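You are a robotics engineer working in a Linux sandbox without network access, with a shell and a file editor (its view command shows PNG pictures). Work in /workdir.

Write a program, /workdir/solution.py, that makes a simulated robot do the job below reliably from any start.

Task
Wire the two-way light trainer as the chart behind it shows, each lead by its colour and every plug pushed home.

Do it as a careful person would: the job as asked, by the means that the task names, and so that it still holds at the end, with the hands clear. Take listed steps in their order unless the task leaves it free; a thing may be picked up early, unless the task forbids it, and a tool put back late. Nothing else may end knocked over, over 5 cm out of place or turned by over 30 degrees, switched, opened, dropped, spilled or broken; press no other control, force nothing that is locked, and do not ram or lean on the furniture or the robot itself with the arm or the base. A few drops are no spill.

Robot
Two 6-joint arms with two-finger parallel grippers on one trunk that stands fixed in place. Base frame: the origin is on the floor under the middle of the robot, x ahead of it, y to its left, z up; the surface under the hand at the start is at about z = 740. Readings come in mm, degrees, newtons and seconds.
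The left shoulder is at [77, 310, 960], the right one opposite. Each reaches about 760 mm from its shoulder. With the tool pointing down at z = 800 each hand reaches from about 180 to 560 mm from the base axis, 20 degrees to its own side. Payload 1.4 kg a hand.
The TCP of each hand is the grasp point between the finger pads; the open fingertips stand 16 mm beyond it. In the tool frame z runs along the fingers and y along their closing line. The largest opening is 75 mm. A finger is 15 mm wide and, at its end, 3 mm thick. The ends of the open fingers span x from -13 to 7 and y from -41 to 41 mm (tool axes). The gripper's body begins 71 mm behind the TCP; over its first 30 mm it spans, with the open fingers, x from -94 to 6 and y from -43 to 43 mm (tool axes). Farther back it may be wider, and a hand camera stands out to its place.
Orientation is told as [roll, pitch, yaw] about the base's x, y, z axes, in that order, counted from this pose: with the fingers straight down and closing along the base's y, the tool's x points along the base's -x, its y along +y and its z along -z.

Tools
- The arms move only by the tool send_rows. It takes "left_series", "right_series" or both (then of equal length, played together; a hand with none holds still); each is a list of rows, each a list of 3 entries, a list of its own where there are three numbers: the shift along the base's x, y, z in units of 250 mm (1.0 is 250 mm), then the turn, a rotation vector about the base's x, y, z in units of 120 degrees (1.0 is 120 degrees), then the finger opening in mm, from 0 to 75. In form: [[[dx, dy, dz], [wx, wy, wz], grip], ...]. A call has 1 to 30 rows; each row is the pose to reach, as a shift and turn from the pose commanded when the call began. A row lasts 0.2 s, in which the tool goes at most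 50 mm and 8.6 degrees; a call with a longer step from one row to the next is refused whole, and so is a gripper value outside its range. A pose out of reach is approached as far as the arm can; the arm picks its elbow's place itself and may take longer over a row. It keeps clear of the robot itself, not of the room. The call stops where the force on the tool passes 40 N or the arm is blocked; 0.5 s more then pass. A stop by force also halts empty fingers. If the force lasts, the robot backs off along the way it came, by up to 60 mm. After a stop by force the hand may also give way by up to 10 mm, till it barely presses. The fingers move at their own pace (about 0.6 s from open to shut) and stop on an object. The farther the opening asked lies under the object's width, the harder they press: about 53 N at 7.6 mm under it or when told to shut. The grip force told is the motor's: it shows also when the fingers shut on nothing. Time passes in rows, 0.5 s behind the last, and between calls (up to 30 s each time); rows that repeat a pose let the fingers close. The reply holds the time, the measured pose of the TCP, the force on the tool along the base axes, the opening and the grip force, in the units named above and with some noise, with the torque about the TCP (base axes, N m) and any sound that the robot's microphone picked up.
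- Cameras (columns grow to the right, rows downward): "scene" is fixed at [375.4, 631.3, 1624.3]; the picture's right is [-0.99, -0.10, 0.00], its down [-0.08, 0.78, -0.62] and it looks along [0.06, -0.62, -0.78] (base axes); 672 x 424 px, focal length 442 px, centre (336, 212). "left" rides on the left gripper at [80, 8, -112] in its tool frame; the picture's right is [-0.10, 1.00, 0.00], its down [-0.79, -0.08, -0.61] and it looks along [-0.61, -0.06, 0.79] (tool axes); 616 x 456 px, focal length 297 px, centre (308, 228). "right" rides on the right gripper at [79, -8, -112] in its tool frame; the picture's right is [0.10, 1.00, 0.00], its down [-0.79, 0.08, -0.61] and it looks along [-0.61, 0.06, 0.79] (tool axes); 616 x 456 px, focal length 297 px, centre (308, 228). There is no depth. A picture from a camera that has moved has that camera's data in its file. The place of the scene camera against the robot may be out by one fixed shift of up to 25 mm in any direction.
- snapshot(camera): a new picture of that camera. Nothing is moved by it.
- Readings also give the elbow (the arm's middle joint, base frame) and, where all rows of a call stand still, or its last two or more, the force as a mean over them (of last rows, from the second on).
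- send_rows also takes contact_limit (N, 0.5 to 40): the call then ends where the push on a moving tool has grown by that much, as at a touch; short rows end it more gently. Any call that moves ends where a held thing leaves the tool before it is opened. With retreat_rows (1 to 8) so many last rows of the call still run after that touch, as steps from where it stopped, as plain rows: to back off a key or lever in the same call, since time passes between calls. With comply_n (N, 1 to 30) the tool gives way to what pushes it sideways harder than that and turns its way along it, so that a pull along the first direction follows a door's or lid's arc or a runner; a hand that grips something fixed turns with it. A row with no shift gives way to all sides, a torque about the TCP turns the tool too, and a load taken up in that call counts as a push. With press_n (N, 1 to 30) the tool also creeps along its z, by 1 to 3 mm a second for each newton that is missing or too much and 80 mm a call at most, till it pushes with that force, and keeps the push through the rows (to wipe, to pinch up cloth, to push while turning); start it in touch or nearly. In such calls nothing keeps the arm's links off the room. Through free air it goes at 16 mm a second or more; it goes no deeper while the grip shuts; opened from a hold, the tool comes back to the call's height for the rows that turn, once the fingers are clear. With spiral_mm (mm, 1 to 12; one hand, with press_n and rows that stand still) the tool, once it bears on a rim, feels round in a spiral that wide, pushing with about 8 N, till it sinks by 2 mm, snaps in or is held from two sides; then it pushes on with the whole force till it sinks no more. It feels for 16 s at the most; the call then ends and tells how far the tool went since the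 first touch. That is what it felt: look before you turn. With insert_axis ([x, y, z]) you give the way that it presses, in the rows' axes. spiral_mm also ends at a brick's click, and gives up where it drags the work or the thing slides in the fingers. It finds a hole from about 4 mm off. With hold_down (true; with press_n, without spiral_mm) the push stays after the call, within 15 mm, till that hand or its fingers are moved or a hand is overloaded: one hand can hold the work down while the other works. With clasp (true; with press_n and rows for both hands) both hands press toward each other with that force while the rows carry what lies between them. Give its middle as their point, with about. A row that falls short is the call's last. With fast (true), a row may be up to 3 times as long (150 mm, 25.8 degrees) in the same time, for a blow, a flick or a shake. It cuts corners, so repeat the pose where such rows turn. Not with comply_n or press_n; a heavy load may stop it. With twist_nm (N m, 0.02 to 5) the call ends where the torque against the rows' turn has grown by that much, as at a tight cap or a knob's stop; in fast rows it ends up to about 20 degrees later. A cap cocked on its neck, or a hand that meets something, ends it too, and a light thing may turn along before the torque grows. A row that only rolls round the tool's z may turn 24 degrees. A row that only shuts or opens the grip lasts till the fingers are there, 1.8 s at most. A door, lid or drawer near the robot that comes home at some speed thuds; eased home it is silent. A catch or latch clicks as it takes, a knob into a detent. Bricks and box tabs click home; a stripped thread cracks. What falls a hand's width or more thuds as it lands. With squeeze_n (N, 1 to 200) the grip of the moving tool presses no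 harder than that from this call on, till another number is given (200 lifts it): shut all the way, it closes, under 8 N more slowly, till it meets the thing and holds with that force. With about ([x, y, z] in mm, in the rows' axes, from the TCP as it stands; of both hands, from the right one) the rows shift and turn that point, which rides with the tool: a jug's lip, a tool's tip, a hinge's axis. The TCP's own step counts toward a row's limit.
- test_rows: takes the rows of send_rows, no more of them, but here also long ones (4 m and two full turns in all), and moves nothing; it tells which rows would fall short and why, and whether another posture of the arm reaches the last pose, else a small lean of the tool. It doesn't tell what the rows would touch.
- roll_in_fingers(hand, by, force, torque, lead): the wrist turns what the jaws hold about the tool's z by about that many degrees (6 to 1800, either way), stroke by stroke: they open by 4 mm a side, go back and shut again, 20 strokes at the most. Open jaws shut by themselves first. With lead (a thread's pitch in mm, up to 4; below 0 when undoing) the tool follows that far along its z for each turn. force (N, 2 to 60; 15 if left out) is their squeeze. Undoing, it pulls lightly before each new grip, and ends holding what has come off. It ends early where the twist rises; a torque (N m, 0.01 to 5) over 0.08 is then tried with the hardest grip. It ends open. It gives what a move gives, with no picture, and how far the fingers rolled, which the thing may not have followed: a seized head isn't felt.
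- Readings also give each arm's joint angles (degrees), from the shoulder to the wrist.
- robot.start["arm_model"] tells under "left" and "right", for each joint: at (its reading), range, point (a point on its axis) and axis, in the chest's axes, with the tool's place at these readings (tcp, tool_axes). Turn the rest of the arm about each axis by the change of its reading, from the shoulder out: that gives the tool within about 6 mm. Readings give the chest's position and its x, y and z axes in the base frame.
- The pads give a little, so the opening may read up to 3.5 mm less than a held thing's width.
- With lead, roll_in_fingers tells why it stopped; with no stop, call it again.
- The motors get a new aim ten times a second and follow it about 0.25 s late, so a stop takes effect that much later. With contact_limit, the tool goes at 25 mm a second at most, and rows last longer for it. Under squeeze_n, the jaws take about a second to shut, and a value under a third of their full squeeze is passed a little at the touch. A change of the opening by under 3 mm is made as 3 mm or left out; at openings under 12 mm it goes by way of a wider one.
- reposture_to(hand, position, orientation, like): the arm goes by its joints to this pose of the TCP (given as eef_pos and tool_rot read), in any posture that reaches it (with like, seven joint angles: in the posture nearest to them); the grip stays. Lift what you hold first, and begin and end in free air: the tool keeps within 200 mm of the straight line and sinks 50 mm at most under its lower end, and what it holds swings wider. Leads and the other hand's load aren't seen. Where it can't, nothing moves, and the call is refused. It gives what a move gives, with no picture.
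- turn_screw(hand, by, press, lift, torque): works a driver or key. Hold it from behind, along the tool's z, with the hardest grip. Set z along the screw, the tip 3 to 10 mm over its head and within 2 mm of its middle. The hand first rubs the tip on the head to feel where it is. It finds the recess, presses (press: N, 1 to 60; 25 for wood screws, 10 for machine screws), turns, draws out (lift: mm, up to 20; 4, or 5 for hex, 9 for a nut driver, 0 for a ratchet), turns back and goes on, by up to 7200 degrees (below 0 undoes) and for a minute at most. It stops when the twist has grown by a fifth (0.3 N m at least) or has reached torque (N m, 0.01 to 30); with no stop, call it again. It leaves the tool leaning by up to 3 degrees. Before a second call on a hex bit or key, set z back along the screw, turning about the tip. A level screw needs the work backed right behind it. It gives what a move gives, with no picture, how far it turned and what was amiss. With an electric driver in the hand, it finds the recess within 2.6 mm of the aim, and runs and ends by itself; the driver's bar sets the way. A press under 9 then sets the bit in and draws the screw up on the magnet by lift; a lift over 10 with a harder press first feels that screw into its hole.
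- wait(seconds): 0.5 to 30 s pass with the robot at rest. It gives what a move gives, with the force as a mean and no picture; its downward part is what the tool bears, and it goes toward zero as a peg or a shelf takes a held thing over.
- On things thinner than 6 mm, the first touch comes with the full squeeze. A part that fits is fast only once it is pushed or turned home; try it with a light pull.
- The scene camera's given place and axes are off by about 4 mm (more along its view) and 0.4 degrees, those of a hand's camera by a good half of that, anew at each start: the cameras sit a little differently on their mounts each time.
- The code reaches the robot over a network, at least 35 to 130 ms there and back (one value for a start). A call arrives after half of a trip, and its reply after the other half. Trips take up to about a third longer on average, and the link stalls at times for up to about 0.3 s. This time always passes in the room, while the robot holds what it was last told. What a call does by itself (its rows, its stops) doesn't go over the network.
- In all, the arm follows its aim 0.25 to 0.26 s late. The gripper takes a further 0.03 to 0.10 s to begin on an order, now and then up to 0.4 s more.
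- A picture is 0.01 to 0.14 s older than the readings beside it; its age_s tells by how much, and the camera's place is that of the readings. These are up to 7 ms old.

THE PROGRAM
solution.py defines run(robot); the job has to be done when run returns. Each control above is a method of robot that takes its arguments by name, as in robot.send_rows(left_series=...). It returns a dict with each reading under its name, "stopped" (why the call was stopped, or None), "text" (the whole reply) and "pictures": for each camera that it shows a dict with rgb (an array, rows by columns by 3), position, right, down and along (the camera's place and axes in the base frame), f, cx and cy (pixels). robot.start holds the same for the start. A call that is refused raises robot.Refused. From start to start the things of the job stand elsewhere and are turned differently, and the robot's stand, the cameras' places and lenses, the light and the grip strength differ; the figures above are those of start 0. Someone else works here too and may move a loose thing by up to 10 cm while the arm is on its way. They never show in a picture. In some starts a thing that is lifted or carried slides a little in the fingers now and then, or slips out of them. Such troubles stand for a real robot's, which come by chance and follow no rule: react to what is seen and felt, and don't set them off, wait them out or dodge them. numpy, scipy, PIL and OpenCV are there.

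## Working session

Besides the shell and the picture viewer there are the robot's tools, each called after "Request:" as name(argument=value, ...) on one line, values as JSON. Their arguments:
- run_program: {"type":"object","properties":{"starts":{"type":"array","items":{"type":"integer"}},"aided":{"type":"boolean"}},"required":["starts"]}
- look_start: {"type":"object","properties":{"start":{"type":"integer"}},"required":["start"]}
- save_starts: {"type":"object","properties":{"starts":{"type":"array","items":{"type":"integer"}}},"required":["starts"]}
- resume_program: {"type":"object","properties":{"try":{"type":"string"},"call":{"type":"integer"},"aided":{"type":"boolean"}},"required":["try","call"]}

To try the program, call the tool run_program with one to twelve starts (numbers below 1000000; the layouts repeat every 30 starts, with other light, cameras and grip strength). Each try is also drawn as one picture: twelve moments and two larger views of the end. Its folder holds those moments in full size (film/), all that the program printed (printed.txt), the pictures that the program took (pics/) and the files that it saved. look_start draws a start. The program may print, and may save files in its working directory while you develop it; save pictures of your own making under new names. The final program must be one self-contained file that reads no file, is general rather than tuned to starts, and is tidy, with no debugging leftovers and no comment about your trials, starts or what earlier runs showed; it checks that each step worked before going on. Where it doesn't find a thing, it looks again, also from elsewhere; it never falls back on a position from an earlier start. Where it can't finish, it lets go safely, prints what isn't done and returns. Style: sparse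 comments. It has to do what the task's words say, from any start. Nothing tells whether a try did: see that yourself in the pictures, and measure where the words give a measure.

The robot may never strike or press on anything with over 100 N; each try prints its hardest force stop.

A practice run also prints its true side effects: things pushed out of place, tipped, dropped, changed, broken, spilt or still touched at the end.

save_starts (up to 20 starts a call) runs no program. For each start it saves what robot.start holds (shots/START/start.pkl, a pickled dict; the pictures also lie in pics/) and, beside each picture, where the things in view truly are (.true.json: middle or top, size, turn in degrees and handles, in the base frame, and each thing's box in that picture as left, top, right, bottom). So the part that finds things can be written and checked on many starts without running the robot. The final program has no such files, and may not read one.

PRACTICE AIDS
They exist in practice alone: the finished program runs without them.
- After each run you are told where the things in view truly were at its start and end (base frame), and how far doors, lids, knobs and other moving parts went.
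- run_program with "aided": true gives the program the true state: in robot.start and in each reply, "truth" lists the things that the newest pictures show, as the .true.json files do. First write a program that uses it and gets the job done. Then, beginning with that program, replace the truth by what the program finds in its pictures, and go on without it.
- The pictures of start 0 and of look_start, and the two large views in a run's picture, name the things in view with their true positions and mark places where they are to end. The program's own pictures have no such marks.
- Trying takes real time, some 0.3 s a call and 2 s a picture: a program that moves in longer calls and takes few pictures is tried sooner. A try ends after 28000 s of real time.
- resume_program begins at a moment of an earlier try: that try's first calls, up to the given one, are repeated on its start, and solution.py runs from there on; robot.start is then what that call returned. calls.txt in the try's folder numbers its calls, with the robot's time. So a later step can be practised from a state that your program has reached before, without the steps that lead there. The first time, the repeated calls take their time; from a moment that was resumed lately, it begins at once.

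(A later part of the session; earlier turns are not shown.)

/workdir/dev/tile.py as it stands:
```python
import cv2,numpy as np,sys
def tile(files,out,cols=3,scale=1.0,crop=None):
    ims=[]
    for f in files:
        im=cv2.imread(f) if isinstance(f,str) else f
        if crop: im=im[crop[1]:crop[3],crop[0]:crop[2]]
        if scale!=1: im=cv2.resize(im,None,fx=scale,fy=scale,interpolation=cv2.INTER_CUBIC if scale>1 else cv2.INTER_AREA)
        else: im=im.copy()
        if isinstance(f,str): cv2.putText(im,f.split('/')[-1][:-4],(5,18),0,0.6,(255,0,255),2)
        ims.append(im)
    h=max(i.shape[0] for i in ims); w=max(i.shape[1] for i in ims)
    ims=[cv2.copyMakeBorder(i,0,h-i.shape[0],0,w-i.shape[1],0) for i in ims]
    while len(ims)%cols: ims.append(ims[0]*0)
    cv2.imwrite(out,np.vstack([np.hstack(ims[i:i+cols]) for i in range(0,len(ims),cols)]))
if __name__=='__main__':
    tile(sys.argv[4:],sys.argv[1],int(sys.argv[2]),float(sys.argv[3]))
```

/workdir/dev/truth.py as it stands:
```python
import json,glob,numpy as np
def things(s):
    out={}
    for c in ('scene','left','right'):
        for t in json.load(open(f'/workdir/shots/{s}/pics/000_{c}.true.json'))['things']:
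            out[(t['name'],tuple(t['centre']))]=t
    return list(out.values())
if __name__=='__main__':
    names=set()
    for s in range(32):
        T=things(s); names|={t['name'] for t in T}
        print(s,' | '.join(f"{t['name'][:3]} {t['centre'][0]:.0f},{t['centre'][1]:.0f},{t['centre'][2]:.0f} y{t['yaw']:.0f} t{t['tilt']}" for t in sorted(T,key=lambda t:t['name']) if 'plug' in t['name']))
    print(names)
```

```bash
cd /workdir/dev; cat p4b_hand.py p5_move.py p6_plan.py
```

```text
def plug_edges():
    """Pairs of points just inside and just outside the edges that show in the fingers, with weights."""
    edges = [((14.4, y, 5.4), (0.5, 0, 0.87), 1.0) for y in (-4, -3.3, -2.6, 2.6, 3.3, 4)]
    edges += [((-14.2, y, 5.6), (0.5, 0, 0.87), 0.3) for y in (-3, -1, 1, 3)]
    for s in (1, -1):
        edges += [((-14.4, 4.2 * s, -5.3), (-0.5, 0.2 * s, -0.85), 0.7), ((-14.5, 5.2 * s, -4.8), (-0.35, 0.7 * s, -0.6), 0.7),
                  ((-14.3, 5.9 * s, -3), (0, s, 0), 0.4), ((-23.5, 2.5 * s, 0), (0, s, 0), 0.3)]
    points, normals, weights = map(np.array, zip(*edges))
    return points, normals, weights


def fit_hold(view, colour, hold, spread):
    """Corrects the pose of the plug in the fingers by its edges in the picture."""
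    features = colour_features(view.rgb, view.free)
    image = np.log(blur(view.rgb.astype(np.float32), 0.5) + 12)
    wood, own = colour_map(features, 'wood'), colour_map(features, colour)
    points, normals, weights = plug_edges()
    changes = corners(np.arange(-10, 10.1, 1), np.arange(-5, 5.1, 1 / 3), np.arange(-14, 14.1, 2))
    plugs = hold.inv() @ Pose(np.insert(changes[:, :2], 1, 0, 1), about(1, changes[:, 2]))
    inner, outer = [view.in_hand.sample([image, wood, own], plugs(points + d * normals)) for d in (-0.6, 0.6)]
    contrast = norm(inner[0] - outer[0])
    score = contrast / (contrast + 0.2)
    rim = weights != 0.3
    deep, far = [view.in_hand.sample([wood, own], plugs(points + d * normals)) for d in (-1.5, 1.5)]
    score += rim * (-0.6 * deep[0] + (0.4 * (deep[1] - far[1]) if colour in ('green', 'blue', 'orange') else 0))
    total = score @ weights - 1.2 * np.log1p(((changes / spread) ** 2).sum(1) / 2)
    best = total.argmax()
    near = np.exp(4 * (total - total[best])) * (np.abs(changes - changes[best]) <= (4, 2, 4)).all(1)
    change = near @ changes / near.sum()
    return (hold.inv() @ Pose([change[0], 0, change[1]], about(1, change[2]))).inv(), change, score[best] @ weights / weights.sum()


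def stray_cord(view, colour, hold):
    """The share of the held plug that is covered by a brightly coloured cord of another lead."""
    features = colour_features(view.rgb, view.free)
    others = np.max([colour_map(features, c) for c in strangers(colour)], 0)
    return view.in_hand.sample([others], hold.inv()(PLUG_TOP)[None])[0].mean()


# A dying swing, which lets the joints settle in the middle of their friction.
DITHER = np.outer((1.5, -1.3, 1.1, -0.9, 0.7, -0.5, 0.3, 0.0), STICTION * [1, 1.35, -1, 1, 1, 1])
STRAIN = np.array([2.5, 3.2, 3.2, 5.5, 5.5, 6.0])


def glide(arm, start, goal, step=44.0, straight=True):
    """Tool poses from one joint vector to another, turning as the joints would."""
    a, b, count = arm.fk(start), arm.fk(goal), 1
    while True:
        poses = []
        for s in np.linspace(0, 1, count + 1):
            pose, line = arm.fk(start + (goal - start) * s), a.p + (b.p - a.p) * s
            poses.append(Pose(line if straight else np.r_[pose.p[:2], line[2]], pose.R))
        worst = max(max(norm(u.p - v.p) / step, norm(rotvec(u.R @ v.R.T)) / 7.8) for u, v in zip(poses, poses[1:]))
        if worst <= 1:
            return poses[1:]
        count = max(count + 1, int(count * worst))


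def route(arm, goals, **manner):
    return [pose for start, goal in zip(goals, goals[1:]) for pose in glide(arm, start, goal, **manner)]


class Rig:
    """Moves the arms and takes pictures."""

    def __init__(self, robot):
        self.robot = robot
        self.arms = [Arm(robot.start, side) for side in SIDES]
        self.snapped = False
        self.reply = robot.start  #DBG

    def play(self, arm, path):
        """Plays a list of tool poses; returns why it stopped, or None."""
        while path:
            turns = [rotvec(pose.R @ arm.aim.R.T) for pose in path[:30]]
            turns = list(itertools.takewhile(lambda turn: norm(turn) < 150, turns))
            rows = [[((pose.p - arm.aim.p) / 250).tolist(), (turn / 120).tolist(), float(arm.grip)]
                    for pose, turn in zip(path, turns)]
            reply = self.robot.send_rows(**{arm.side + '_series': rows})
            self.reply = reply  #DBG
            arm.read(reply)
            self.snapped |= 'snap' in str(reply.get('heard'))
            arm.aim = arm.fk(arm.q) if reply['stopped'] else path[len(rows) - 1]
            arm.cmd, path = arm.joints_of(arm.aim, arm.q), path[len(rows):]
            LOG.append(('move', dict(side=arm.side, q=arm.q, cmd=arm.cmd, text=reply['text'] if reply['stopped'] or reply.get('heard') else '', clock=reply['clock'], F=arm.force, opening=arm.opening, n=len(rows), by=[f.name for f in traceback.extract_stack()[-4:-1]])))  #DBG
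            if reply['stopped'] or reply.get('heard'): dbg('  !!', reply['clock'], str(reply['stopped'])[:90], reply.get('heard'))  #DBG
            if reply['stopped']:
                return reply['stopped']
            if reply['clock'] > LIMIT: raise TimeoutError  #DBG
        return None

    def drive(self, arm, goals, then=(), **manner):
        """Goes through joint goals, which may lie beyond what the hand touches, and then through offsets."""
        return self.play(arm, route(arm, [arm.cmd, *goals], **manner) + route(arm, [goals[-1], *(goals[-1] + d for d in then)]))

    def move(self, arm, *goals, settle=False, **manner):
        """A move in free air. What the joints then lag by, beyond their friction, is allowed for from there on."""
        if not goals:
            return
        stopped = self.drive(arm, goals, DITHER if settle else (), **manner)
        if stopped:
            raise Setback(stopped)
        lag = arm.cmd - arm.q
        if np.abs(lag).max() > 3: dbg('  !! lag', lag, 'q', arm.q, 'F', arm.force)  #DBG
        if norm(arm.force) > 6 and (np.abs(lag) > STRAIN).any():
            raise Setback('the hand is held back')
        arm.cmd = arm.q + np.clip(lag * (0.25 if settle else 1), -1.5 * STICTION, 1.5 * STICTION)
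        arm.aim = arm.fk(arm.cmd)

    def tow(self, arm, *goals):
        """Moves a held plug in short stages, and backs off if a lead holds it back."""
        path = route(arm, [arm.cmd, *goals], step=29)
        while path:
            back, count = arm.cmd, 2 + sum(norm(pose.p - arm.aim.p) < 62 for pose in path[2:5])
            stopped, path = self.play(arm, path[:count]), path[count:]
            self.check_held(arm)
            if stopped or norm(arm.force) > 4 and (np.abs(arm.cmd - arm.q) > STRAIN).any():
                dbg('  !! caught', arm.cmd - arm.q, 'F', arm.force)  #DBG
                self.drive(arm, [back])
                raise Setback('a lead is caught')

    def check_held(self, arm):
        if arm.opening < 9.5:
            raise Setback('the plug has left the fingers')

    def set_grip(self, arm, opening):
        arm.grip = opening
        self.play(arm, [arm.aim])

    def look(self, arm):
        reply = self.robot.snapshot(camera=arm.side)
        view = View(arm, reply['pictures'][arm.side])
        view.truth = reply.get('truth')  #DBG
        self.n = getattr(self, 'n', 0) + 1; view.n = self.n  #DBG
        view.entry = dict(n=self.n, side=arm.side, picture={**reply['pictures'][arm.side], 'rgb': None}, truth=view.truth, opening=arm.opening, errors=arm.errors.copy(), shift=arm.mount_shift.copy(), q=view.q, place=self.calibration.place.copy(), seated=dict(self.seated), clock=self.reply['clock'], by=traceback.extract_stack()[-2].name)  #DBG
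        LOG.append(('snap', view.entry))  #DBG
        return view


OPEN, SHUT = 26.0, 11.2
STANDOFF = 14.0
FLEX = 0.4
RELAY = 25.0
CAMERA_SOLID = corners((60, 100), (-30, 30), (-92, -135))
MOTOR_SOLID = corners((5, -90), (-55, 55), (-100, -200))
# Room that is better left alone: the chart behind the trainer and the bench to its sides.
SOFT_SOLIDS = [corners((200, 450), (-330, 330), (-40, 300)), corners((-190, 450), (540, 900), (-40, 30)),
               corners((-190, 450), (-900, -560), (-40, 30))]
STRIP = np.stack(np.meshgrid(np.arange(-200.0, 1, 2), np.arange(-420.0, 421, 2), [2 - SOCKET_HEIGHT], indexing='ij'), -1)[:, :, 0]

Plan = collections.namedtuple('Plan', 'cost arm plug tool turn tilt roll skew direct')


def hand_points(opening):
    return np.array([a + (b - a) * s for solid in gripper_solids(opening) + [CAMERA_SOLID, MOTOR_SOLID]
                     for a, b in itertools.combinations(solid, 2) if norm(a - b) > 10 for s in (0, 0.25, 0.5, 0.75, 1)])


def clearance(tools, points, solids):
    points = tools(points).astype(np.float32)
    least = np.full(len(points), 99.0)
    for solid in solids:
        gap = np.maximum(np.float32(solid.min(0)) - points, points - np.float32(solid.max(0)))
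        least = np.minimum(least, (norm(np.maximum(gap, 0)) + np.minimum(gap.max(-1), 0)).min(-1))
    return least


def grasp_poses(turn, tilt, roll, along, opening):
    """Tool poses in the frame of a lying plug, with the fingertips on the table."""
    R = hand_rotation(0, tilt, roll)
    z = -HALF - (R @ fingertips(opening).T)[..., 2, :].min(-1)
    hand = Pose(np.stack([-(R @ [2, 0, 16])[..., 0], -z * R[..., 2, 1] / R[..., 1, 1], z], -1), R)
    return Pose(np.multiply.outer(along, [1, 0, 0]), rot_z(turn)) @ hand


def at_socket(socket, depth, R=np.eye(3), offset=(0, 0)):
    """A plug's pose in the trainer frame, with the tip of its pin at that depth."""
    return Pose([depth, SOCKET_Y[socket] + offset[0], offset[1]], R) @ Pose([-PIN, 0, 0])


class Planner:
    """Chooses arms, grasps and places to lay a plug down."""

    def __init__(self, calibration, seated):
        self.calibration, self.seated = calibration, seated
        self.arms = calibration.arms
        options = np.array(list(itertools.product((0, 180), (0, 10, -10, 20, -20, 30, -30), (0, 8, -8, 16, -16, 24, -24, 32, -32),
                                                  (25, 16, 34, 6), (-3, -7))), float)
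        self.turn, self.skew, self.roll, self.tilt, self.along = options.T
        self.grasps = grasp_poses(self.turn + self.skew, self.tilt, self.roll, self.along, OPEN)
        self.holds = grasp_poses(0, self.tilt[:8], 0, self.along[:8], SHUT)
        self.style = (0.2 * np.abs(self.tilt - 25) + 0.2 * np.abs(self.roll) + self.roll ** 2 / 100 + self.turn / 40
                      + 0.1 * np.abs(self.skew) + self.skew ** 2 / 100 - 0.3 * (self.along + 3))
        self.open_hand, self.shut_hand = [np.unique(hand_points(o), axis=0) for o in (OPEN, SHUT)]
        self.clutter = np.full(STRIP.shape[:2], 0.3, np.float32)
        self.failures = []

    def solids(self):
        return TRAINER_SOLIDS + [corners((-44, 0), SOCKET_Y[s] + np.array([-7, 7]), (-7, 7)) for s in self.seated]

    def table_cost(self, arm, tools):
        """The cost of putting the open hand at each of these poses; infinite where it cannot go."""
        leeway = np.minimum(arm.leeway(tools), arm.leeway(tools.moved([0, 0, 25])))
        cost, reached = np.full(len(leeway), np.inf), leeway > 1
        if reached.any():
            local = self.calibration.trainer.inv() @ tools[reached]
            cords = [corners((-80, -44), SOCKET_Y[s] + np.array([-15, 15]), (-30, 4)) for s in self.seated]
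            hard = clearance(local, self.open_hand, self.solids())
            soft = clearance(local, self.open_hand, SOFT_SOLIDS + cords)
            cost[reached] = np.where(hard < -3, np.inf, 5 * ramp(leeway[reached], 10, 0) + 8 * ramp(hard, 14, 4)
                                     + 30 * ramp(hard, 4, -3) + 10 * ramp(soft, 5, -40))
        return cost

    def socket_cost(self, arm, holds, socket):
        """For each way of holding a plug, the cost of pushing it home and the best roll about its pin."""
        rolls, costs = np.array([0, 12, -12]), []
        for roll in rolls:
            home, before = [at_socket(socket, depth, about(0, roll)) @ holds for depth in (HOME, -STANDOFF)]
            leeway = np.minimum(arm.leeway(self.calibration.trainer @ home),
                                arm.leeway(self.calibration.trainer @ before) + 7)
            room = clearance(home, self.shut_hand, TRAINER_SOLIDS)
            costs.append(np.where((leeway < 10) | (room < 0), np.inf,
                                  abs(roll) / 4 + 8 * ramp(leeway, 25, 10) + 10 * ramp(room, 4, 0)))
        return np.min(costs, 0), rolls[np.argmin(costs, 0)]

    def pick(self, plug, socket, arms):
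        """The best way to pick a plug up: straight for its socket, or else to lay it down better."""
        tools, best = plug @ self.grasps, Plan(np.inf, *[None] * 8)
        for arm in arms:
            onward = np.resize(self.socket_cost(arm, self.holds, socket)[0], len(self.turn)) + self.turn
            cost = self.style + np.minimum(onward, RELAY) + 1e4 * (arm.leeway(tools) < 1)
            for failed in self.failures:
                if norm(failed.plug.p - plug.p) < 15:
                    cost += 6 + 12 * ramp(np.abs(self.skew - failed.skew) + np.abs(self.roll - failed.roll), 25, 0)
            for batch in np.array_split(np.argsort(cost), 40):
                if cost[batch[0]] > min(best.cost, 1e3):
                    break
                total = cost[batch] + self.table_cost(arm, tools[batch])
                if total.min() < best.cost:
                    i = batch[total.argmin()]
                    best = Plan(total.min(), arm, plug, tools[i], self.turn[i], self.tilt[i], self.roll[i],
                                self.skew[i], onward[i] < RELAY)
        return best

    def note_clutter(self, scan):
        points = self.calibration.trainer(STRIP)
        seen = scan.sees(points)
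        self.clutter[seen] = 1 - scan.camera.sample([scan.wood], points)[0][seen]

    def resting_place(self, arm, hold, socket, anchor, nearby):
        """Where to lay a held plug so that some arm can take it from there to its socket."""
        x, y, yaw = corners(np.arange(-140, -50, 12), np.arange(-360, 361, 18), np.arange(-120, 121, 20)).T
        spots = Pose(np.stack([x, y, 0 * x + HALF - SOCKET_HEIGHT], -1), rot_z(yaw))
        cord = spots([[-55, 0, 0]])[:, 0]
        footprint = (spots(corners(np.arange(-18, 25, 3), np.arange(-18, 19, 3), (0,))) - STRIP[0, 0]) / 2
        clutter = cv2.remap(self.clutter, np.float32(footprint[..., 1]), np.float32(footprint[..., 0]), cv2.INTER_LINEAR)
        cost = 80 * clutter.mean(1) + 0.02 * np.abs(yaw) + 0.01 * np.abs(y - SOCKET_Y[socket]) + 10 * ramp(cord[:, 0], -165, -200)
        if anchor is not None:
            span = max(200, abs(SOCKET_Y[anchor] - SOCKET_Y[socket]))
            cost += np.maximum(0, norm(cord - [-60, SOCKET_Y[anchor], 0]) - span) / 2
        spots = self.calibration.trainer @ spots
        if nearby:
            cost += 0.15 * np.abs(norm((spots.p - arm.tool().p)[:, :2]) - 45)
        takers = [(a, self.socket_cost(a, self.holds[:1], socket)[0][0]) for a in self.arms]
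        takers = [(a, extra) for a, extra in takers if np.isfinite(extra)]
        if not takers:
            raise Setback('no arm reaches the socket')
        if nearby:
            takers.append((arm, RELAY))
        reached = (arm.leeway(spots @ hold) > 1) & np.any([a.leeway(spots @ self.grasps[0]) > 1 for a, _ in takers], 0)
        best = np.argsort(cost + 1e4 * ~reached)[:400]
        spots = spots[best]
        cost = cost[best] + self.table_cost(arm, spots @ hold) + np.min(
            [self.table_cost(a, spots @ self.grasps[0]) + extra for a, extra in takers], 0)
        if not np.isfinite(cost.min()):
            raise Setback('there is no place to lay the plug down')
        dbg('  rest', cost.min(), self.calibration.trainer.inv()(spots[cost.argmin()].p), spots[cost.argmin()].yaw - self.calibration.place[3], 'clutter', 100 * clutter.mean(1)[best][cost.argmin()])  #DBG
        return spots[cost.argmin()]


class Approach:
    """A held plug in front of its socket."""

    def __init__(self, arm, frame, hold, socket, roll):
        self.arm, self.frame, self.hold, self.socket, self.roll = arm, frame, hold, socket, roll

    def tool(self, depth, offset=(0, 0)):
        return self.frame @ at_socket(self.socket, depth, about(0, self.roll), offset) @ self.hold

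    def aim(self, depth, force=0.0, offset=(0, 0), torque=(0, 0)):
        """Joint goal that pushes with a force; it bears down a little, as the tip rises under load."""
        q = self.arm.solve(self.tool(depth, offset))
        return q + self.arm.give(q, self.frame.R @ [force, 0, -0.15 * force], self.hold.inv()([PIN, 0, 0]),
                                 self.frame.R @ [0, *torque])

    def push(self, force, torque=(0, 0)):
        return self.aim(HOME + FLEX * force, force, torque=torque)

    def tip(self):
        return (self.frame.inv() @ self.arm.tool() @ self.hold.inv())([PIN, 0, 0]) - [0, SOCKET_Y[self.socket], 0]

    def most_force(self):
        """The hardest push that the wrist bears in this posture."""
        return min(32, 26 / np.abs(self.aim(HOME, 1) - self.aim(HOME)).max())
```

```bash
cd /workdir/dev; cat p7_job.py
```

```text
CARRY, TRANSIT = TABLE + 120, TABLE + 155
LANE = -115.0
SEATED_SOLIDS = (PLUG_BODY, PLUG_TAIL)
WIGGLE = 0.3 * np.array([(0, 0), (1, 0), (1, 0), (-1, 0), (-1, 0), (0, 1), (0, 1), (0, -1), (0, -1), (0, 0)])


class Job(Rig):
    def __init__(self, robot):
        super().__init__(robot)
        self.panel, self.calibration = Panel(), Calibration(self.arms)
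        self.seated, self.loose, self.known = {}, {}, {colour: [] for colour in CHART}
        self.planner = Planner(self.calibration, self.seated)
        self.usable, self.busy = list(self.arms), None

    @property
    def trainer(self):
        return self.calibration.trainer

    def local(self, pose):
        return self.trainer.inv()(pose.p)

    def seated_solids(self):
        return [at_socket(socket, HOME)(solid) for socket in self.seated for solid in SEATED_SOLIDS]

    def rise(self, arm, height):
        tool = arm.tool()
        if tool.p[2] > height - 20:
            return []
        straight = [arm.solve(pose) for pose in [tool.moved([0, 0, 25])] if arm.leeway(pose) > 0]
        return straight + [arm.near(np.r_[tool.p[:2], height], *hand_angles(tool.R))]

    def park(self, arm):
        azimuth = 35 * arm.sign
        place = arm.base + rot_z(azimuth) @ [230, 0, 90]
        if norm(arm.tool().p - place) > 40:
            self.move(arm, *self.rise(arm, TRANSIT), arm.near(place, azimuth, 0), straight=False)

    def travel(self, arm, goal, settle=False):
        """Brings an empty hand over the top of things to a joint goal."""
        if self.busy is not arm:
            self.park(self.arms[1 - self.arms.index(arm)])
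            self.busy = arm
        tool, goals = arm.tool(goal), []
        if norm((tool.p - arm.tool().p)[:2]) > 30 or np.abs(goal - arm.q)[5] > 25:
            goals = self.rise(arm, TRANSIT)
            if tool.p[2] < TRANSIT - 20:
                goals.append(arm.near(np.r_[tool.p[:2], TRANSIT], *hand_angles(tool.R)))
        self.move(arm, *goals, goal, settle=settle, straight=False)

    def sight(self, view, held=()):
        """Matches the panel; returns the trainer's pose as it stands to this arm just now."""
        guess = view.camera.seen_from(self.trainer)
        guesses, reach = [guess], (14, 14)
        if self.calibration.count(view.arm) < 2:
            guesses, reach = [guess.at(Pose(guess.pose.p + [dx, 0, 0], rot([0, pitch, yaw]) @ guess.pose.R))
                              for dx in (-25, 0, 25) for pitch in (-2, 2) for yaw in (-5, 0, 5)], (90, 40)
        camera, matched, share, covariance = self.panel.locate(view, guesses, reach, self.seated_solids() + list(held))
        dbg('  sight', view.n, view.arm.side, matched, int(100 * share), camera.pose(Calibration.AHEAD) - guess.pose(Calibration.AHEAD), rotvec(camera.pose.R @ guess.pose.R.T))  #DBG
        view.entry['sight'] = (camera.pose.p, camera.pose.R, matched, share)  #DBG
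        if matched < 30 or share < 0.65:
            return None
        self.calibration.add_sighting(view, camera.pose, covariance)
        return view.camera.pose @ camera.pose.inv()

    def trainer_guesses(self):
        def suggested(pictures):
            found = [f for p in pictures for f in yellow_labels(np.asarray(p[0]), p[1])]
            return [pose for _, pose in sorted(found, key=lambda f: f[0])]

        pictures = self.robot.start['pictures']
        for names in (['scene'], SIDES):
            yield from suggested([(pictures[n]['rgb'], stated_camera(pictures[n])) for n in names])
        for arm in self.arms:
            for azimuth in (-40, 0, 40):
                self.travel(arm, arm.near(arm.base + rot_z(azimuth) @ [300, 0, 110], azimuth, 15))
                view = self.look(arm)
                yield from suggested([(view.rgb, view.camera)])

    def calibrate(self, arm):
        middle = np.clip(self.trainer.inv()(arm.base)[1] - 230 * arm.sign, -170, 170)
        views = [View(arm, self.robot.start['pictures'][arm.side])]
        for x, y, z, yaw, tilt, roll in ((-140, 20, 100, -10, 12, 0), (-150, -80, 75, 10, 25, 10), (-120, 110, 110, -45, 15, -10),
                                         (-140, -30, 130, -5, 0, -12), (-100, -40, 60, 0, 25, 0), (-150, 60, 80, 25, 20, 0)):
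            p = self.trainer([x, middle + y * arm.sign, z])
            self.travel(arm, arm.near(p, self.trainer.yaw + yaw * arm.sign, tilt, roll * arm.sign))
            views.append(self.look(arm))
            shift = fingertip_shift(arm, views)
            if shift is not None and not self.calibration.count(arm):
                arm.mount_shift = shift
            dbg('  shift', shift)  #DBG
            self.sight(views[-1])
            if self.calibration.count(arm) >= 5 or len(views) > 3 and not self.calibration.count(arm):
                break
        dbg('calibrated', arm.side, self.calibration.place, arm.errors)  #DBG
        return self.calibration.count(arm) >= 2

    def survey(self):
        for guess in self.trainer_guesses():
            self.calibration.place, self.calibration.records = np.r_[guess.p, guess.yaw], []
            lane = self.trainer([[LANE, y, 0] for y in range(-270, 271, 30)])
            arms = [arm for arm in self.arms if norm(lane - arm.base).min() < 580]
            self.usable = [arm for arm in arms if self.calibrate(arm)]
            if self.usable:
                return self.search(CHART)
        raise Setback('the trainer was not found')

    def scan(self, view, colours, centre, radius):
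        """Looks for plugs round a point of the table and brings the list of known ones up to date."""
        hidden = [self.trainer(solid) for solid in TRAINER_SOLIDS + self.seated_solids()]
        scan = TableScan(view.rgb, view.camera, view.free, hidden)
        self.planner.note_clutter(scan)
        for colour in colours:
            found = [(score, plug) for score, plug in scan.plugs(colour, centre, radius) if self.local(plug)[0] > -205]
            dbg('  scan', view.n, colour, *[f'{s:.2f}@{np.r_[self.local(p)[:2], wrap(p.yaw - self.trainer.yaw)].round().astype(int).tolist()}' for s, p in found])  #DBG
            view.entry.setdefault('scans', []).append((colour, centre, radius, [(s, p.p, p.yaw) for s, p in found]))  #DBG
            if view.truth and len(colours) == 1: found = self.aided(view, colour, centre, radius, found)  #DBG
            self.known[colour] = found + [
                (score, plug) for score, plug in self.known[colour]
                if all(norm(plug.p - new.p) > 25 for _, new in found)
                and not (np.abs(plug.p - centre).max() < radius and scan.sees(plug.p[None, None]))]
        return [plug for _, plug in found]

    def aided(self, view, colour, centre, radius, found):  #DBG
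        true = [lying(*(np.array(t['centre']) - 8 * rot_z(t['yaw'] + 90)[:, 0])[:2], t['yaw'] + 90) for t in view.truth if t['name'] == colour + ' plug' and t['centre'][2] < 756]  #DBG
        dbg('     true', *[np.r_[self.local(p)[:2], wrap(p.yaw - self.trainer.yaw)].round().astype(int).tolist() for p in true])  #DBG
        return found  #DBG

    def inspect(self, point, colours, radius, arms=None):
        arm = min(arms or self.usable, key=lambda a: norm(point - a.base) - 120 * (a is self.busy))
        yaw = heading(point - arm.base)
        self.travel(arm, arm.near(np.r_[point[:2], TABLE + 165] - 85 * rot_z(yaw)[:, 0], yaw, 15))
        return self.scan(self.look(arm), colours, point, radius)

    def search(self, colours, enough=lambda: False):
        zones = [self.trainer([x, y, HALF - SOCKET_HEIGHT]) for x, y in
                 ((110, 350), (-85, 330), (-85, 110), (-85, -110), (-85, -330), (110, -350))]
        start = (self.busy or self.usable[0]).tool().p
        for zone in sorted(zones, key=lambda z: norm(z - start)):
            self.inspect(zone, colours, 170)
            if enough():
                return

    def choose(self, colour, sockets):
        """The best plan for any known plug of a colour, and the socket it is for."""
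        options = []
        for score, plug in self.known[colour]:
            socket = min(sockets, key=lambda s: abs(SOCKET_Y[s] - self.local(plug)[1]))
            plan = self.planner.pick(plug, socket, self.usable)
            options.append((plan.cost + 60 * ramp(score, 0.6, 0.3), plan, socket))
        options = [option for option in options if np.isfinite(option[0])]
        return min(options, key=lambda option: option[0])[1:] if options else (None, None)

    def hover(self, colour, sockets):
        """Goes to a plug and looks at it from above till the plan for it stands."""
        for _ in range(6):
            plan, socket = self.choose(colour, sockets)
            if plan is None:
                self.search([colour], lambda: self.choose(colour, sockets)[0])
                plan, socket = self.choose(colour, sockets)
                if plan is None:
                    raise Lost('no plug within reach was found')
            dbg(' plan', colour, socket, plan.arm.side, plan.cost, self.local(plan.plug)[:2], wrap(plan.plug.yaw - self.trainer.yaw), 'turn/tilt/roll/skew', plan.turn, plan.tilt, plan.roll, plan.skew, plan.direct)  #DBG
            arm = plan.arm
            arm.grip = 50
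            self.travel(arm, arm.near(plan.tool.p + [0, 0, 80], *hand_angles(plan.tool.R)))
            self.known[colour] = [k for k in self.known[colour] if k[1] is not plan.plug]
            for plug in self.scan(self.look(arm), [colour], plan.plug.p, 120):
                if norm(plug.p - plan.plug.p) < 20 and abs(wrap(plug.yaw - plan.plug.yaw)) < 25:
                    new = self.planner.pick(plug, socket, [arm])
                    if new.cost < plan.cost + 12 and norm(rotvec(new.tool.R @ plan.tool.R.T)) < 40:
                        return new, socket
        raise Setback('no plug could be made out')

    def pick(self, colour, plan):
        """Shuts the fingers on a lying plug; returns the tool's pose in the plug's frame."""
        arm, plug = plan.arm, plan.plug
        grasp = plug.inv() @ plan.tool
        arm.grip = OPEN + 0.15 * abs(plan.skew)
        goals = [arm.near(plan.tool.p + [0, 0, 60], *hand_angles(plan.tool.R))]
        for _ in range(3):
            self.move(arm, *goals, arm.solve((plug @ grasp).moved([0, 0, 24])), settle=True, step=25)
            found = [p for p in self.scan(self.look(arm), [colour], plug.p, 36)
                     if norm(p.p - plug.p) < 14 and abs(wrap(p.yaw - plug.yaw)) < 20]
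            if not found:
                raise Setback('the plug is not where it was')
            plug, goals = found[0], []
            if norm((arm.tool().p - (plug @ grasp).p)[:2]) < 7:
                break
        gap = self.set_down(arm, plug @ grasp)
        touch = arm.tool()
        dbg('  touch', plug.inv()(touch.p) - grasp.p, 'gap', gap, 'F', arm.force)  #DBG
        if gap > 6.5:
            raise Setback('the fingers stand on something')
        if abs(gap) < 3:
            self.calibration.add_touch(arm)
        self.set_grip(arm, 0)
        dbg('  grip', arm.opening, arm.tool().p - touch.p)  #DBG
        self.check_held(arm)
        self.known[colour] = [k for k in self.known[colour] if norm(k[1].p - plug.p) > 15]
        return grasp_poses(plan.turn, plan.tilt, 0, plug.inv()(arm.tool()([2, 0, 16]))[0], SHUT)

    def set_down(self, arm, tool):
        """Lowers the fingertips gently onto the table; returns how far above it they seem to be."""
        above, q = arm.solve(tool.moved([0, 0, 6])), arm.solve(tool.moved([0, 0, -2]))
        press = q + arm.give(q, np.array([0, 0, -3.0]), [8, 0, 16])
        if self.drive(arm, [above, *np.linspace(above, press, 5)[1:]], 0.8 * DITHER[2:], step=12):
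            raise Setback('the hand met something on its way down')
        return arm.tool()(fingertips(arm.opening))[:, 2].min() - TABLE

    def lift(self, arm, hold, colour, anchor):
        """Raises a gripped plug a little and checks how it sits in the fingers."""
        tool = arm.tool()
        self.tow(arm, arm.near(tool.p + [0, 0, 45] + 10 * self.slack(tool, anchor), *hand_angles(tool.R)))
        view = self.look(arm)
        view.entry['hold'] = (hold.p, hold.R); view.entry['colour'] = colour  #DBG
        dbg('  lifted', view.n, arm.opening, 'stray', 100 * float(stray_cord(view, colour, hold)))  #DBG
        if arm.opening > 12.8:
            raise Setback('the grip is not clean')
        if abs(hand_angles(hold.R)[0]) > 90:
            return hold
        if stray_cord(view, colour, hold) > 0.07:
            raise Setback('another cord is between the fingers')
        return self.sighted_hold(view, colour, hold)

    def sighted_hold(self, view, colour, hold):
        hold, change, quality = fit_hold(view, colour, hold, np.array([2.5, 0.8, 2.5]))
        dbg('   hold', change, int(100 * quality))  #DBG
        return hold

    def slack(self, tool, anchor):
        """The way in which a lead with one plug in its socket slackens."""
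        if anchor is None:
            return np.zeros(3)
        return rot_z(heading(self.trainer([-60, SOCKET_Y[anchor], 0]) - tool.p))[:, 0]

    def carry(self, arm, goal, anchor):
        """Brings the held plug round the trainer's corner and along its front, to above a pose."""
        tool, target = arm.tool(), self.trainer.inv()(goal.p)
        yaw, tilt, _ = hand_angles(tool.R)
        here = self.trainer.inv()(tool.p + 20 * self.slack(tool, anchor))[:2]
        stops = [here]
        if here[0] > -50 and abs(here[1]) > 250:
            side = np.sign(here[1]) * max(abs(here[1]), 335)
            stops += [(here[0], side), (LANE - 20 * (anchor is None), side)]
        elif here[0] > -70:
            stops.append((LANE + 20, here[1]))
        last = np.array([min(target[0], LANE + 20), target[1]])
        if norm(last - stops[-1]) > 150:
            stops.append(0.4 * np.array(stops[-1]) + 0.6 * last)
        goals = [arm.near(np.r_[self.trainer([x, y, 0])[:2], CARRY], yaw, tilt) for x, y in stops]
        self.tow(arm, *goals, arm.near(np.r_[self.trainer([*last, 0])[:2], CARRY], *hand_angles(goal.R)))

    def lay_down(self, arm, hold, colour, socket, anchor, nearby=False):
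        spot = self.planner.resting_place(arm, hold, socket, anchor, nearby)
        tool = spot @ hold
        if nearby and norm((tool.p - arm.tool().p)[:2]) < 100 and self.local(arm.tool())[0] < -50:
            self.tow(arm, arm.near(np.r_[tool.p[:2], max(arm.tool().p[2], tool.p[2] + 40)], *hand_angles(tool.R)))
        else:
            self.carry(arm, tool, anchor)
        self.tow(arm, arm.solve(tool.moved([0, 0, 24])))
        self.set_down(arm, tool)
        self.known[colour].append((1.0, arm.tool() @ hold.inv()))
        self.let_go(arm)

    def let_go(self, arm):
        self.set_grip(arm, 25)
        self.move(arm, *self.rise(arm, arm.tool().p[2] + 70), step=20)

    def insert(self, way, colour):
        """Feels for the socket with the pin and starts the plug in."""
        arm = way.arm
        above = way.tool(-30, (0, 35))
        self.tow(arm, arm.near(above.p, *hand_angles(above.R)), way.aim(-STANDOFF - 4))
        for radius in (3.0, 5.0, 7.0):
            for _ in range(3):
                self.move(arm, way.aim(-STANDOFF), settle=True, step=20)
                dbg('  before', way.tip())  #DBG
                if norm(way.tip() + [STANDOFF, 0, 0]) < 5:
                    break
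            self.check_held(arm)
            view = self.look(arm)
            view.entry['hold'] = (way.hold.p, way.hold.R); view.entry['socket'] = way.socket; view.entry['colour'] = colour  #DBG
            way.hold = self.sighted_hold(view, colour, way.hold)
            plug = self.trainer.inv() @ arm.tool() @ way.hold.inv()
            way.frame = self.sight(view, [plug(solid) for solid in SEATED_SOLIDS]) or self.trainer
            dbg('  seen', way.tip(), self.true_plug(view, way.socket))  #DBG
            self.snapped = False
            turns = np.arange(int(4 * radius))
            spiral = np.linspace(radius, 1, len(turns))[:, None] * rot_z(50 * turns)[:, :2, 0]
            goals = [way.aim(-6), way.aim(-2), way.aim(1)] + [way.aim(3, 2.5, offset) for offset in spiral]
            goals = [goal + 0.6 * (-1) ** i * DITHER[0] for i, goal in enumerate(goals)]
            stopped = self.drive(arm, goals + [way.aim(4, 3)])
            met = way.tip()[0]
            dbg('   met', way.tip(), 'F', arm.force @ way.frame.R)  #DBG
            stopped = stopped or self.drive(arm, [way.aim(met + 6, 8), way.aim(met + 9, 12)], [np.zeros(6)], step=25)
            dbg('   tried', way.tip(), 'F', arm.force @ way.frame.R)  #DBG
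            self.check_held(arm)
            if self.snapped or not stopped and way.tip()[0] - 12 * FLEX + max(0, way.tip()[0] - met - 4) > 3.5:
                return
            self.look(arm)  #DBG
            self.drive(arm, [way.aim(0), way.aim(-8)], step=20)
        raise Setback('the pin does not find the socket')

    def press(self, way):
        """Pushes a plug ever harder till it snaps home, then lets go of it."""
        arm, most = way.arm, way.most_force()
        for force in np.minimum((17, 22, 27, 32), most):
            if self.snapped:
                break
            stopped = self.drive(arm, [way.push(force, torque) for torque in WIGGLE], step=25)
            dbg('   push', force, way.tip(), 'F', arm.force @ way.frame.R, self.snapped)  #DBG
            if stopped:
                break
        depth = HOME if self.snapped else min(way.tip()[0] - FLEX * norm(arm.force), HOME)
        self.drive(arm, [way.aim(depth + 2, min(5, norm(arm.force))), way.aim(depth)], 0.55 * DITHER[1:], step=25)
        dbg('   eased', way.tip(), 'F', arm.force @ way.frame.R)  #DBG
        depth = way.tip()[0]
        if not self.snapped and depth < 3 and arm.opening > 9.5:
            self.drive(arm, [way.aim(-5), way.aim(-STANDOFF)], step=15)
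            raise Setback('the plug has not gone in')
        self.loose.pop(way.socket, None)
        if not self.snapped:
            self.loose[way.socket] = depth
        self.seated[way.socket] = next(c for c in CHART if way.socket in CHART[c])
        self.let_go(arm)

    def press_again(self, socket):
        """Takes hold of a plug that is not yet home, with the hand leaning further for a harder push."""
        tilts = np.array([46, 38, 30])
        holds = grasp_poses(0, tilts, 0, 0 * tilts - 2, SHUT).moved([0, 0, -1.5])
        options = [(cost - tilts[i], arm, holds[i], roll) for arm in self.usable
                   for i, (cost, roll) in enumerate(zip(*self.planner.socket_cost(arm, holds, socket)))]
        cost, arm, hold, roll = min(options, key=lambda option: option[0])
        if not np.isfinite(cost):
            raise Setback('no arm reaches the socket')
        way, depth = Approach(arm, self.trainer, hold, socket, roll), self.loose[socket]
        dbg('== again', socket, arm.side, cost, depth, way.most_force(), self.reply['clock'])  #DBG
        arm.grip = OPEN
        self.travel(arm, way.aim(depth, offset=(0, 26)), settle=True)
        way.frame = self.sight(self.look(arm)) or self.trainer
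        self.move(arm, way.aim(depth), settle=True, step=12)
        self.set_grip(arm, 0)
        self.look(arm)  #DBG
        if arm.opening < 9.5:
            del self.seated[socket], self.loose[socket]
            raise Setback('the plug has left its socket')
        self.snapped = False
        self.press(way)

    def true_plug(self, view, socket):  #DBG
        near = [t for t in view.truth or [] if 'plug' in t['name'] and norm(np.array(t['centre']) - view.arm.tool().p) < 35]  #DBG
        return [(np.round(self.trainer.inv()(np.array(t['centre'], float)) - [0, SOCKET_Y[socket], 0], 1).tolist(), round(wrap(t['yaw'] + 90 - self.trainer.yaw)), t['tilt']) for t in near]  #DBG

    def plug_in(self, colour):
        """Moves one plug of a lead a step on: into its socket, or to a place from where that can be done."""
        sockets = [s for s in CHART[colour] if s not in self.seated]
        anchor = next((s for s in CHART[colour] if s in self.seated), None)
        plan, socket = self.hover(colour, sockets)
        self.planner.failures.append(plan)
        arm, hold = plan.arm, self.pick(colour, plan)
        try:
            hold = self.lift(arm, hold, colour, anchor)
            (cost,), (roll,) = self.planner.socket_cost(arm, hold[None], socket)
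            if plan.turn or not plan.direct and cost >= RELAY or not np.isfinite(cost):
                return self.lay_down(arm, hold, colour, socket, anchor)
            way = Approach(arm, self.trainer, hold, socket, roll)
            self.carry(arm, way.tool(-STANDOFF), anchor)
            self.insert(way, colour)
            self.press(way)
        except Setback as setback:
            dbg('  setback with plug:', setback)  #DBG
            if arm.grip == 0 and arm.opening > 9.5:
                self.lay_down(arm, hold, colour, socket, anchor, nearby=True)
            raise
        self.planner.failures.clear()
        self.known[colour] = [(0.7 * score, plug) for score, plug in self.known[colour]]
        if anchor is None:
            arm.grip = 75
            y = SOCKET_Y[socket] + np.clip(self.local(plan.plug)[1] - SOCKET_Y[socket], -120, 120)
            self.inspect(self.trainer([-95, y, HALF - SOCKET_HEIGHT]), [colour], 250, [arm])

    def recover(self):
        """Lets go of what is held, from low over the table where that is free, and draws the hand up."""
        arm = self.busy
        tool = arm.tool()
        x, y, _ = self.local(tool)
        if arm.grip == 0 and arm.opening > 9.5 and tool.p[2] > TABLE + 35 and (-170 < x < -55 or x > -170 and abs(y) > 310):
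            self.drive(arm, [arm.near(np.r_[tool.p[:2], TABLE + 28], *hand_angles(tool.R))], step=15)
        if arm.grip < 25:
            self.set_grip(arm, 25)
        self.drive(arm, self.rise(arm, TRANSIT) or [arm.cmd], step=20)

    def attempt(self, step, *arguments):
        """Returns False where trying again at once is of no use."""
        try:
            step(*arguments)
        except Setback as setback:
            dbg('  SETBACK', setback)  #DBG
            self.recover()
            return not isinstance(setback, Lost)
        return True

    def review(self):
        for group in range(4):
            y = SOCKET_Y[3 * group + 1]
            tool = self.trainer @ Pose([-35, y, 88], hand_rotation(0, 22))
            arm = max(self.usable, key=lambda a: min(a.leeway(tool), 15) + (a is self.busy))
            arm.grip = 75
            self.travel(arm, arm.near(tool.p, *hand_angles(tool.R)))
            view = self.look(arm)
            self.sight(view)

    def urgency(self, colour):
        first, second = CHART[colour]
        return -max(second - first, 4), min([self.local(plug)[0] for _, plug in self.known[colour]] + [500])

    def missing(self):
        return [socket for socket in range(12) if socket not in self.seated or socket in self.loose]

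    def wire(self):
        self.survey()
        for _ in range(3):
            for colour in sorted(CHART, key=self.urgency):
                for _ in range(7):
                    if all(socket in self.seated for socket in CHART[colour]):
                        break
                    dbg('==', colour, self.reply['clock'], sorted(self.seated))  #DBG
                    if not self.attempt(self.plug_in, colour):
                        break
                    for socket in set(self.loose) & set(CHART[colour]):
                        self.attempt(self.press_again, socket)
            self.attempt(self.review)
            if not self.missing():
                return


def run(robot):
    job = Job(robot)
    try:
        job.attempt(job.wire)
        for arm in job.arms:
            job.attempt(job.park, arm)
    except Exception:  #DBG
        traceback.print_exc(); dbg(traceback.format_exc())  #DBG
    pickle.dump((LOG, {**robot.start, 'pictures': {k: {**p, 'rgb': None} for k, p in robot.start['pictures'].items()}}), open('log.pkl', 'wb'))  #DBG
    import resource; dbg('END', job.reply['clock'], job.missing(), 'MB', resource.getrusage(0).ru_maxrss // 1024, 'cpu', time.process_time())  #DBG
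    missing = [f'{colour} to socket {socket + 1}' for colour in CHART for socket in CHART[colour] if socket in job.missing()]
    print('Not done: ' + ', '.join(missing) if missing else 'All plugs are home.')
```

```bash
cd /workdir/dev; cat lib.py lg.sh t_dirt.py t_plan.py; ls ../runs | tail -20; nproc; free -g
```

```text
import json,sys,os,glob
PARTS=[p for p in sorted(os.listdir('/workdir/dev')) if p[0]=='p' and p[1].isdigit() and p.endswith('.py')]
for _p in PARTS: exec(compile(open('/workdir/dev/'+_p).read(),'/workdir/dev/'+_p,'exec'))
np.set_printoptions(precision=1,suppress=True,linewidth=170)
def dbg(*a): pass
class Run:
    def __init__(s,name):
        s.dir=glob.glob(f'/workdir/runs/*{name}')[-1]
        s.log,s.start=pickle.load(open(s.dir+'/log.pkl','rb'))
        s.snaps={e['n']:e for t,e in s.log if t=='snap'}
        s.files=sorted((f for f in glob.glob(s.dir+'/pics/*.png') if not f.split('/')[-1].startswith('000') and 'scene' not in f),key=lambda f:int(f.split('/')[-1].split('_')[0]))
        s.arms={x:Arm(s.start,x) for x in SIDES}
    def view(s,n,final=False):
        import copy
        e=s.snaps[n]; a=copy.copy(s.arms[e['side']]); a.errors=e['errors']; a.mount_shift=e['shift']; a.opening=e['opening']; a.q=e['q']
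        v=View(a,{**e['picture'],'rgb':cv2.imread(s.files[n-1])[...,::-1].copy()}); v.truth=e['truth']; v.n=n; v.entry=e
        v.trainer=Pose(e['place'][:3],rot_z(e['place'][3])); return v
    def sheet(s,ns,cols=3,scale=0.8,out='/workdir/dev/t.png'):
        ims=[]
        for n in ns:
            im=cv2.imread(s.files[n-1])[::-1,::-1].copy(); cv2.putText(im,str(n),(5,22),0,0.8,(255,0,255),2); ims.append(im)
        tile(ims,out,cols,scale)
def zoomed(v,cam,centre,half=60,z=5):
    u,w=cam.project(np.array(centre,float))
    M=np.array([[z,0,(half-u)*z],[0,z,(half-w)*z]])
    im=cv2.warpAffine(np.ascontiguousarray(v.rgb[...,::-1]),M,(2*half*z,2*half*z),flags=cv2.INTER_CUBIC)
    return im,Camera(cam.pose,cam.f*z,cam.centre*z+M[:,2])
def outline(im,cam,solids,pose,col):
    for s in solids: cv2.polylines(im,[cv2.convexHull((cam.project(pose(s))*16).astype(np.int32))],True,col,1,cv2.LINE_AA,4)
from tile import tile
#!/bin/bash
# lg.sh run from to [extra-exclude]
awk -v a=$2 -v b=$3 '/^== /{t=($2=="again")?$NF:$3} t+0>=a && t+0<=b' /workdir/runs/*$1/dbg.txt | grep -v "sight\|     true$\|shift\|${4:-zzzz}" | sed 's#turn/tilt/roll/skew##; s/\.0\b//g; s/, /,/g' | cut -c1-150
from lib import *
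def scan_of(v):
    hidden=[v.trainer(s) for s in TRAINER_SOLIDS+[at_socket(k,HOME)(s) for k in v.entry['seated'] for s in SEATED_SOLIDS]]
    return TableScan(v.rgb,v.camera,v.free,hidden)
if __name__=='__main__':
    out=[]
    for name in ('5','7','25','27','9','14','3'):
        r=Run('015_start'+name); k=0
        for n,e in r.snaps.items():
            if e['by']!='inspect' or e['clock']>700: continue
            items=[(c,s,p,y) for c,_,_,f in e.get('scans',[]) for s,p,y in f if s>0.45]
            if not items: continue
            v=r.view(n); sc=scan_of(v)
            for c,s,p,y in items:
                pose=lying(p[0],p[1],y); d=sc.dirt(c,pose)
                im,_=zoomed(v,v.camera,p,half=32,z=2); im=im[::-1,::-1].copy()
                cv2.putText(im,f'{d:.2f} {c[:3]}',(2,14),0,0.5,(255,0,255),2); out.append((d,im))
    out.sort(key=lambda o:-o[0]); print(len(out),np.percentile([o[0] for o in out],[25,50,75,90])*100)
    tile([o[1] for o in out[:66]],'t.png',11,1)
exec(open('lib.py').read())
from truth import things
TR=pickle.load(open('trainers2.pkl','rb'))
for s in range(30):
    st=pickle.load(open(f'../shots/{s}/start.pkl','rb'))
    arms=[Arm(st,x) for x in SIDES]; cal=Calibration(arms); cal.place=np.r_[TR[s][0],TR[s][1]]
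    P=Planner(cal,{}); out=[]; t0=time.time()
    for t in sorted(things(s),key=lambda t:t['name']):
        if 'plug' not in t['name']: continue
        c=t['name'].split()[0]; yaw=t['yaw']+90; p=np.array(t['centre'])-8*rot_z(yaw)[:,0]
        plug=lying(p[0],p[1],yaw); y=cal.trainer.inv()(plug.p)[1]
        sock=min(CHART[c],key=lambda k:abs(SOCKET_Y[k]-y))
        pl=P.pick(plug,sock,arms)
        out.append(c[:3]+(' NONE' if pl.arm is None else f"{pl.arm.side[0].upper()}{pl.cost:.0f}"+('' if pl.direct else '*')+('r' if pl.turn else '')+(f't{pl.tilt:.0f}' if pl.tilt!=25 else '')+(f'/{pl.roll:.0f}' if pl.roll else '')+(f's{pl.skew:.0f}' if pl.skew else '')))
    print(s,' '.join(out),'|',''.join('.LRB'[sum((i+1)*np.isfinite(P.socket_cost(a,P.holds[:1],k)[0][0]) for i,a in enumerate(arms))] for k in range(12)),round(time.time()-t0,1))
print(len(P.open_hand))
005_start2
006_start0
007_start0
008_start0
009_start0
010_start0
011_start0
012_start0
013_start0
014_start0
014_start16
015_start14
015_start17
015_start25
015_start27
015_start3
015_start5
015_start7
015_start9
016_start0
2
               total        used        free      shared  buff/cache   available
Mem:               3           0           3           0           0           3
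Swap:              0           0           0
```

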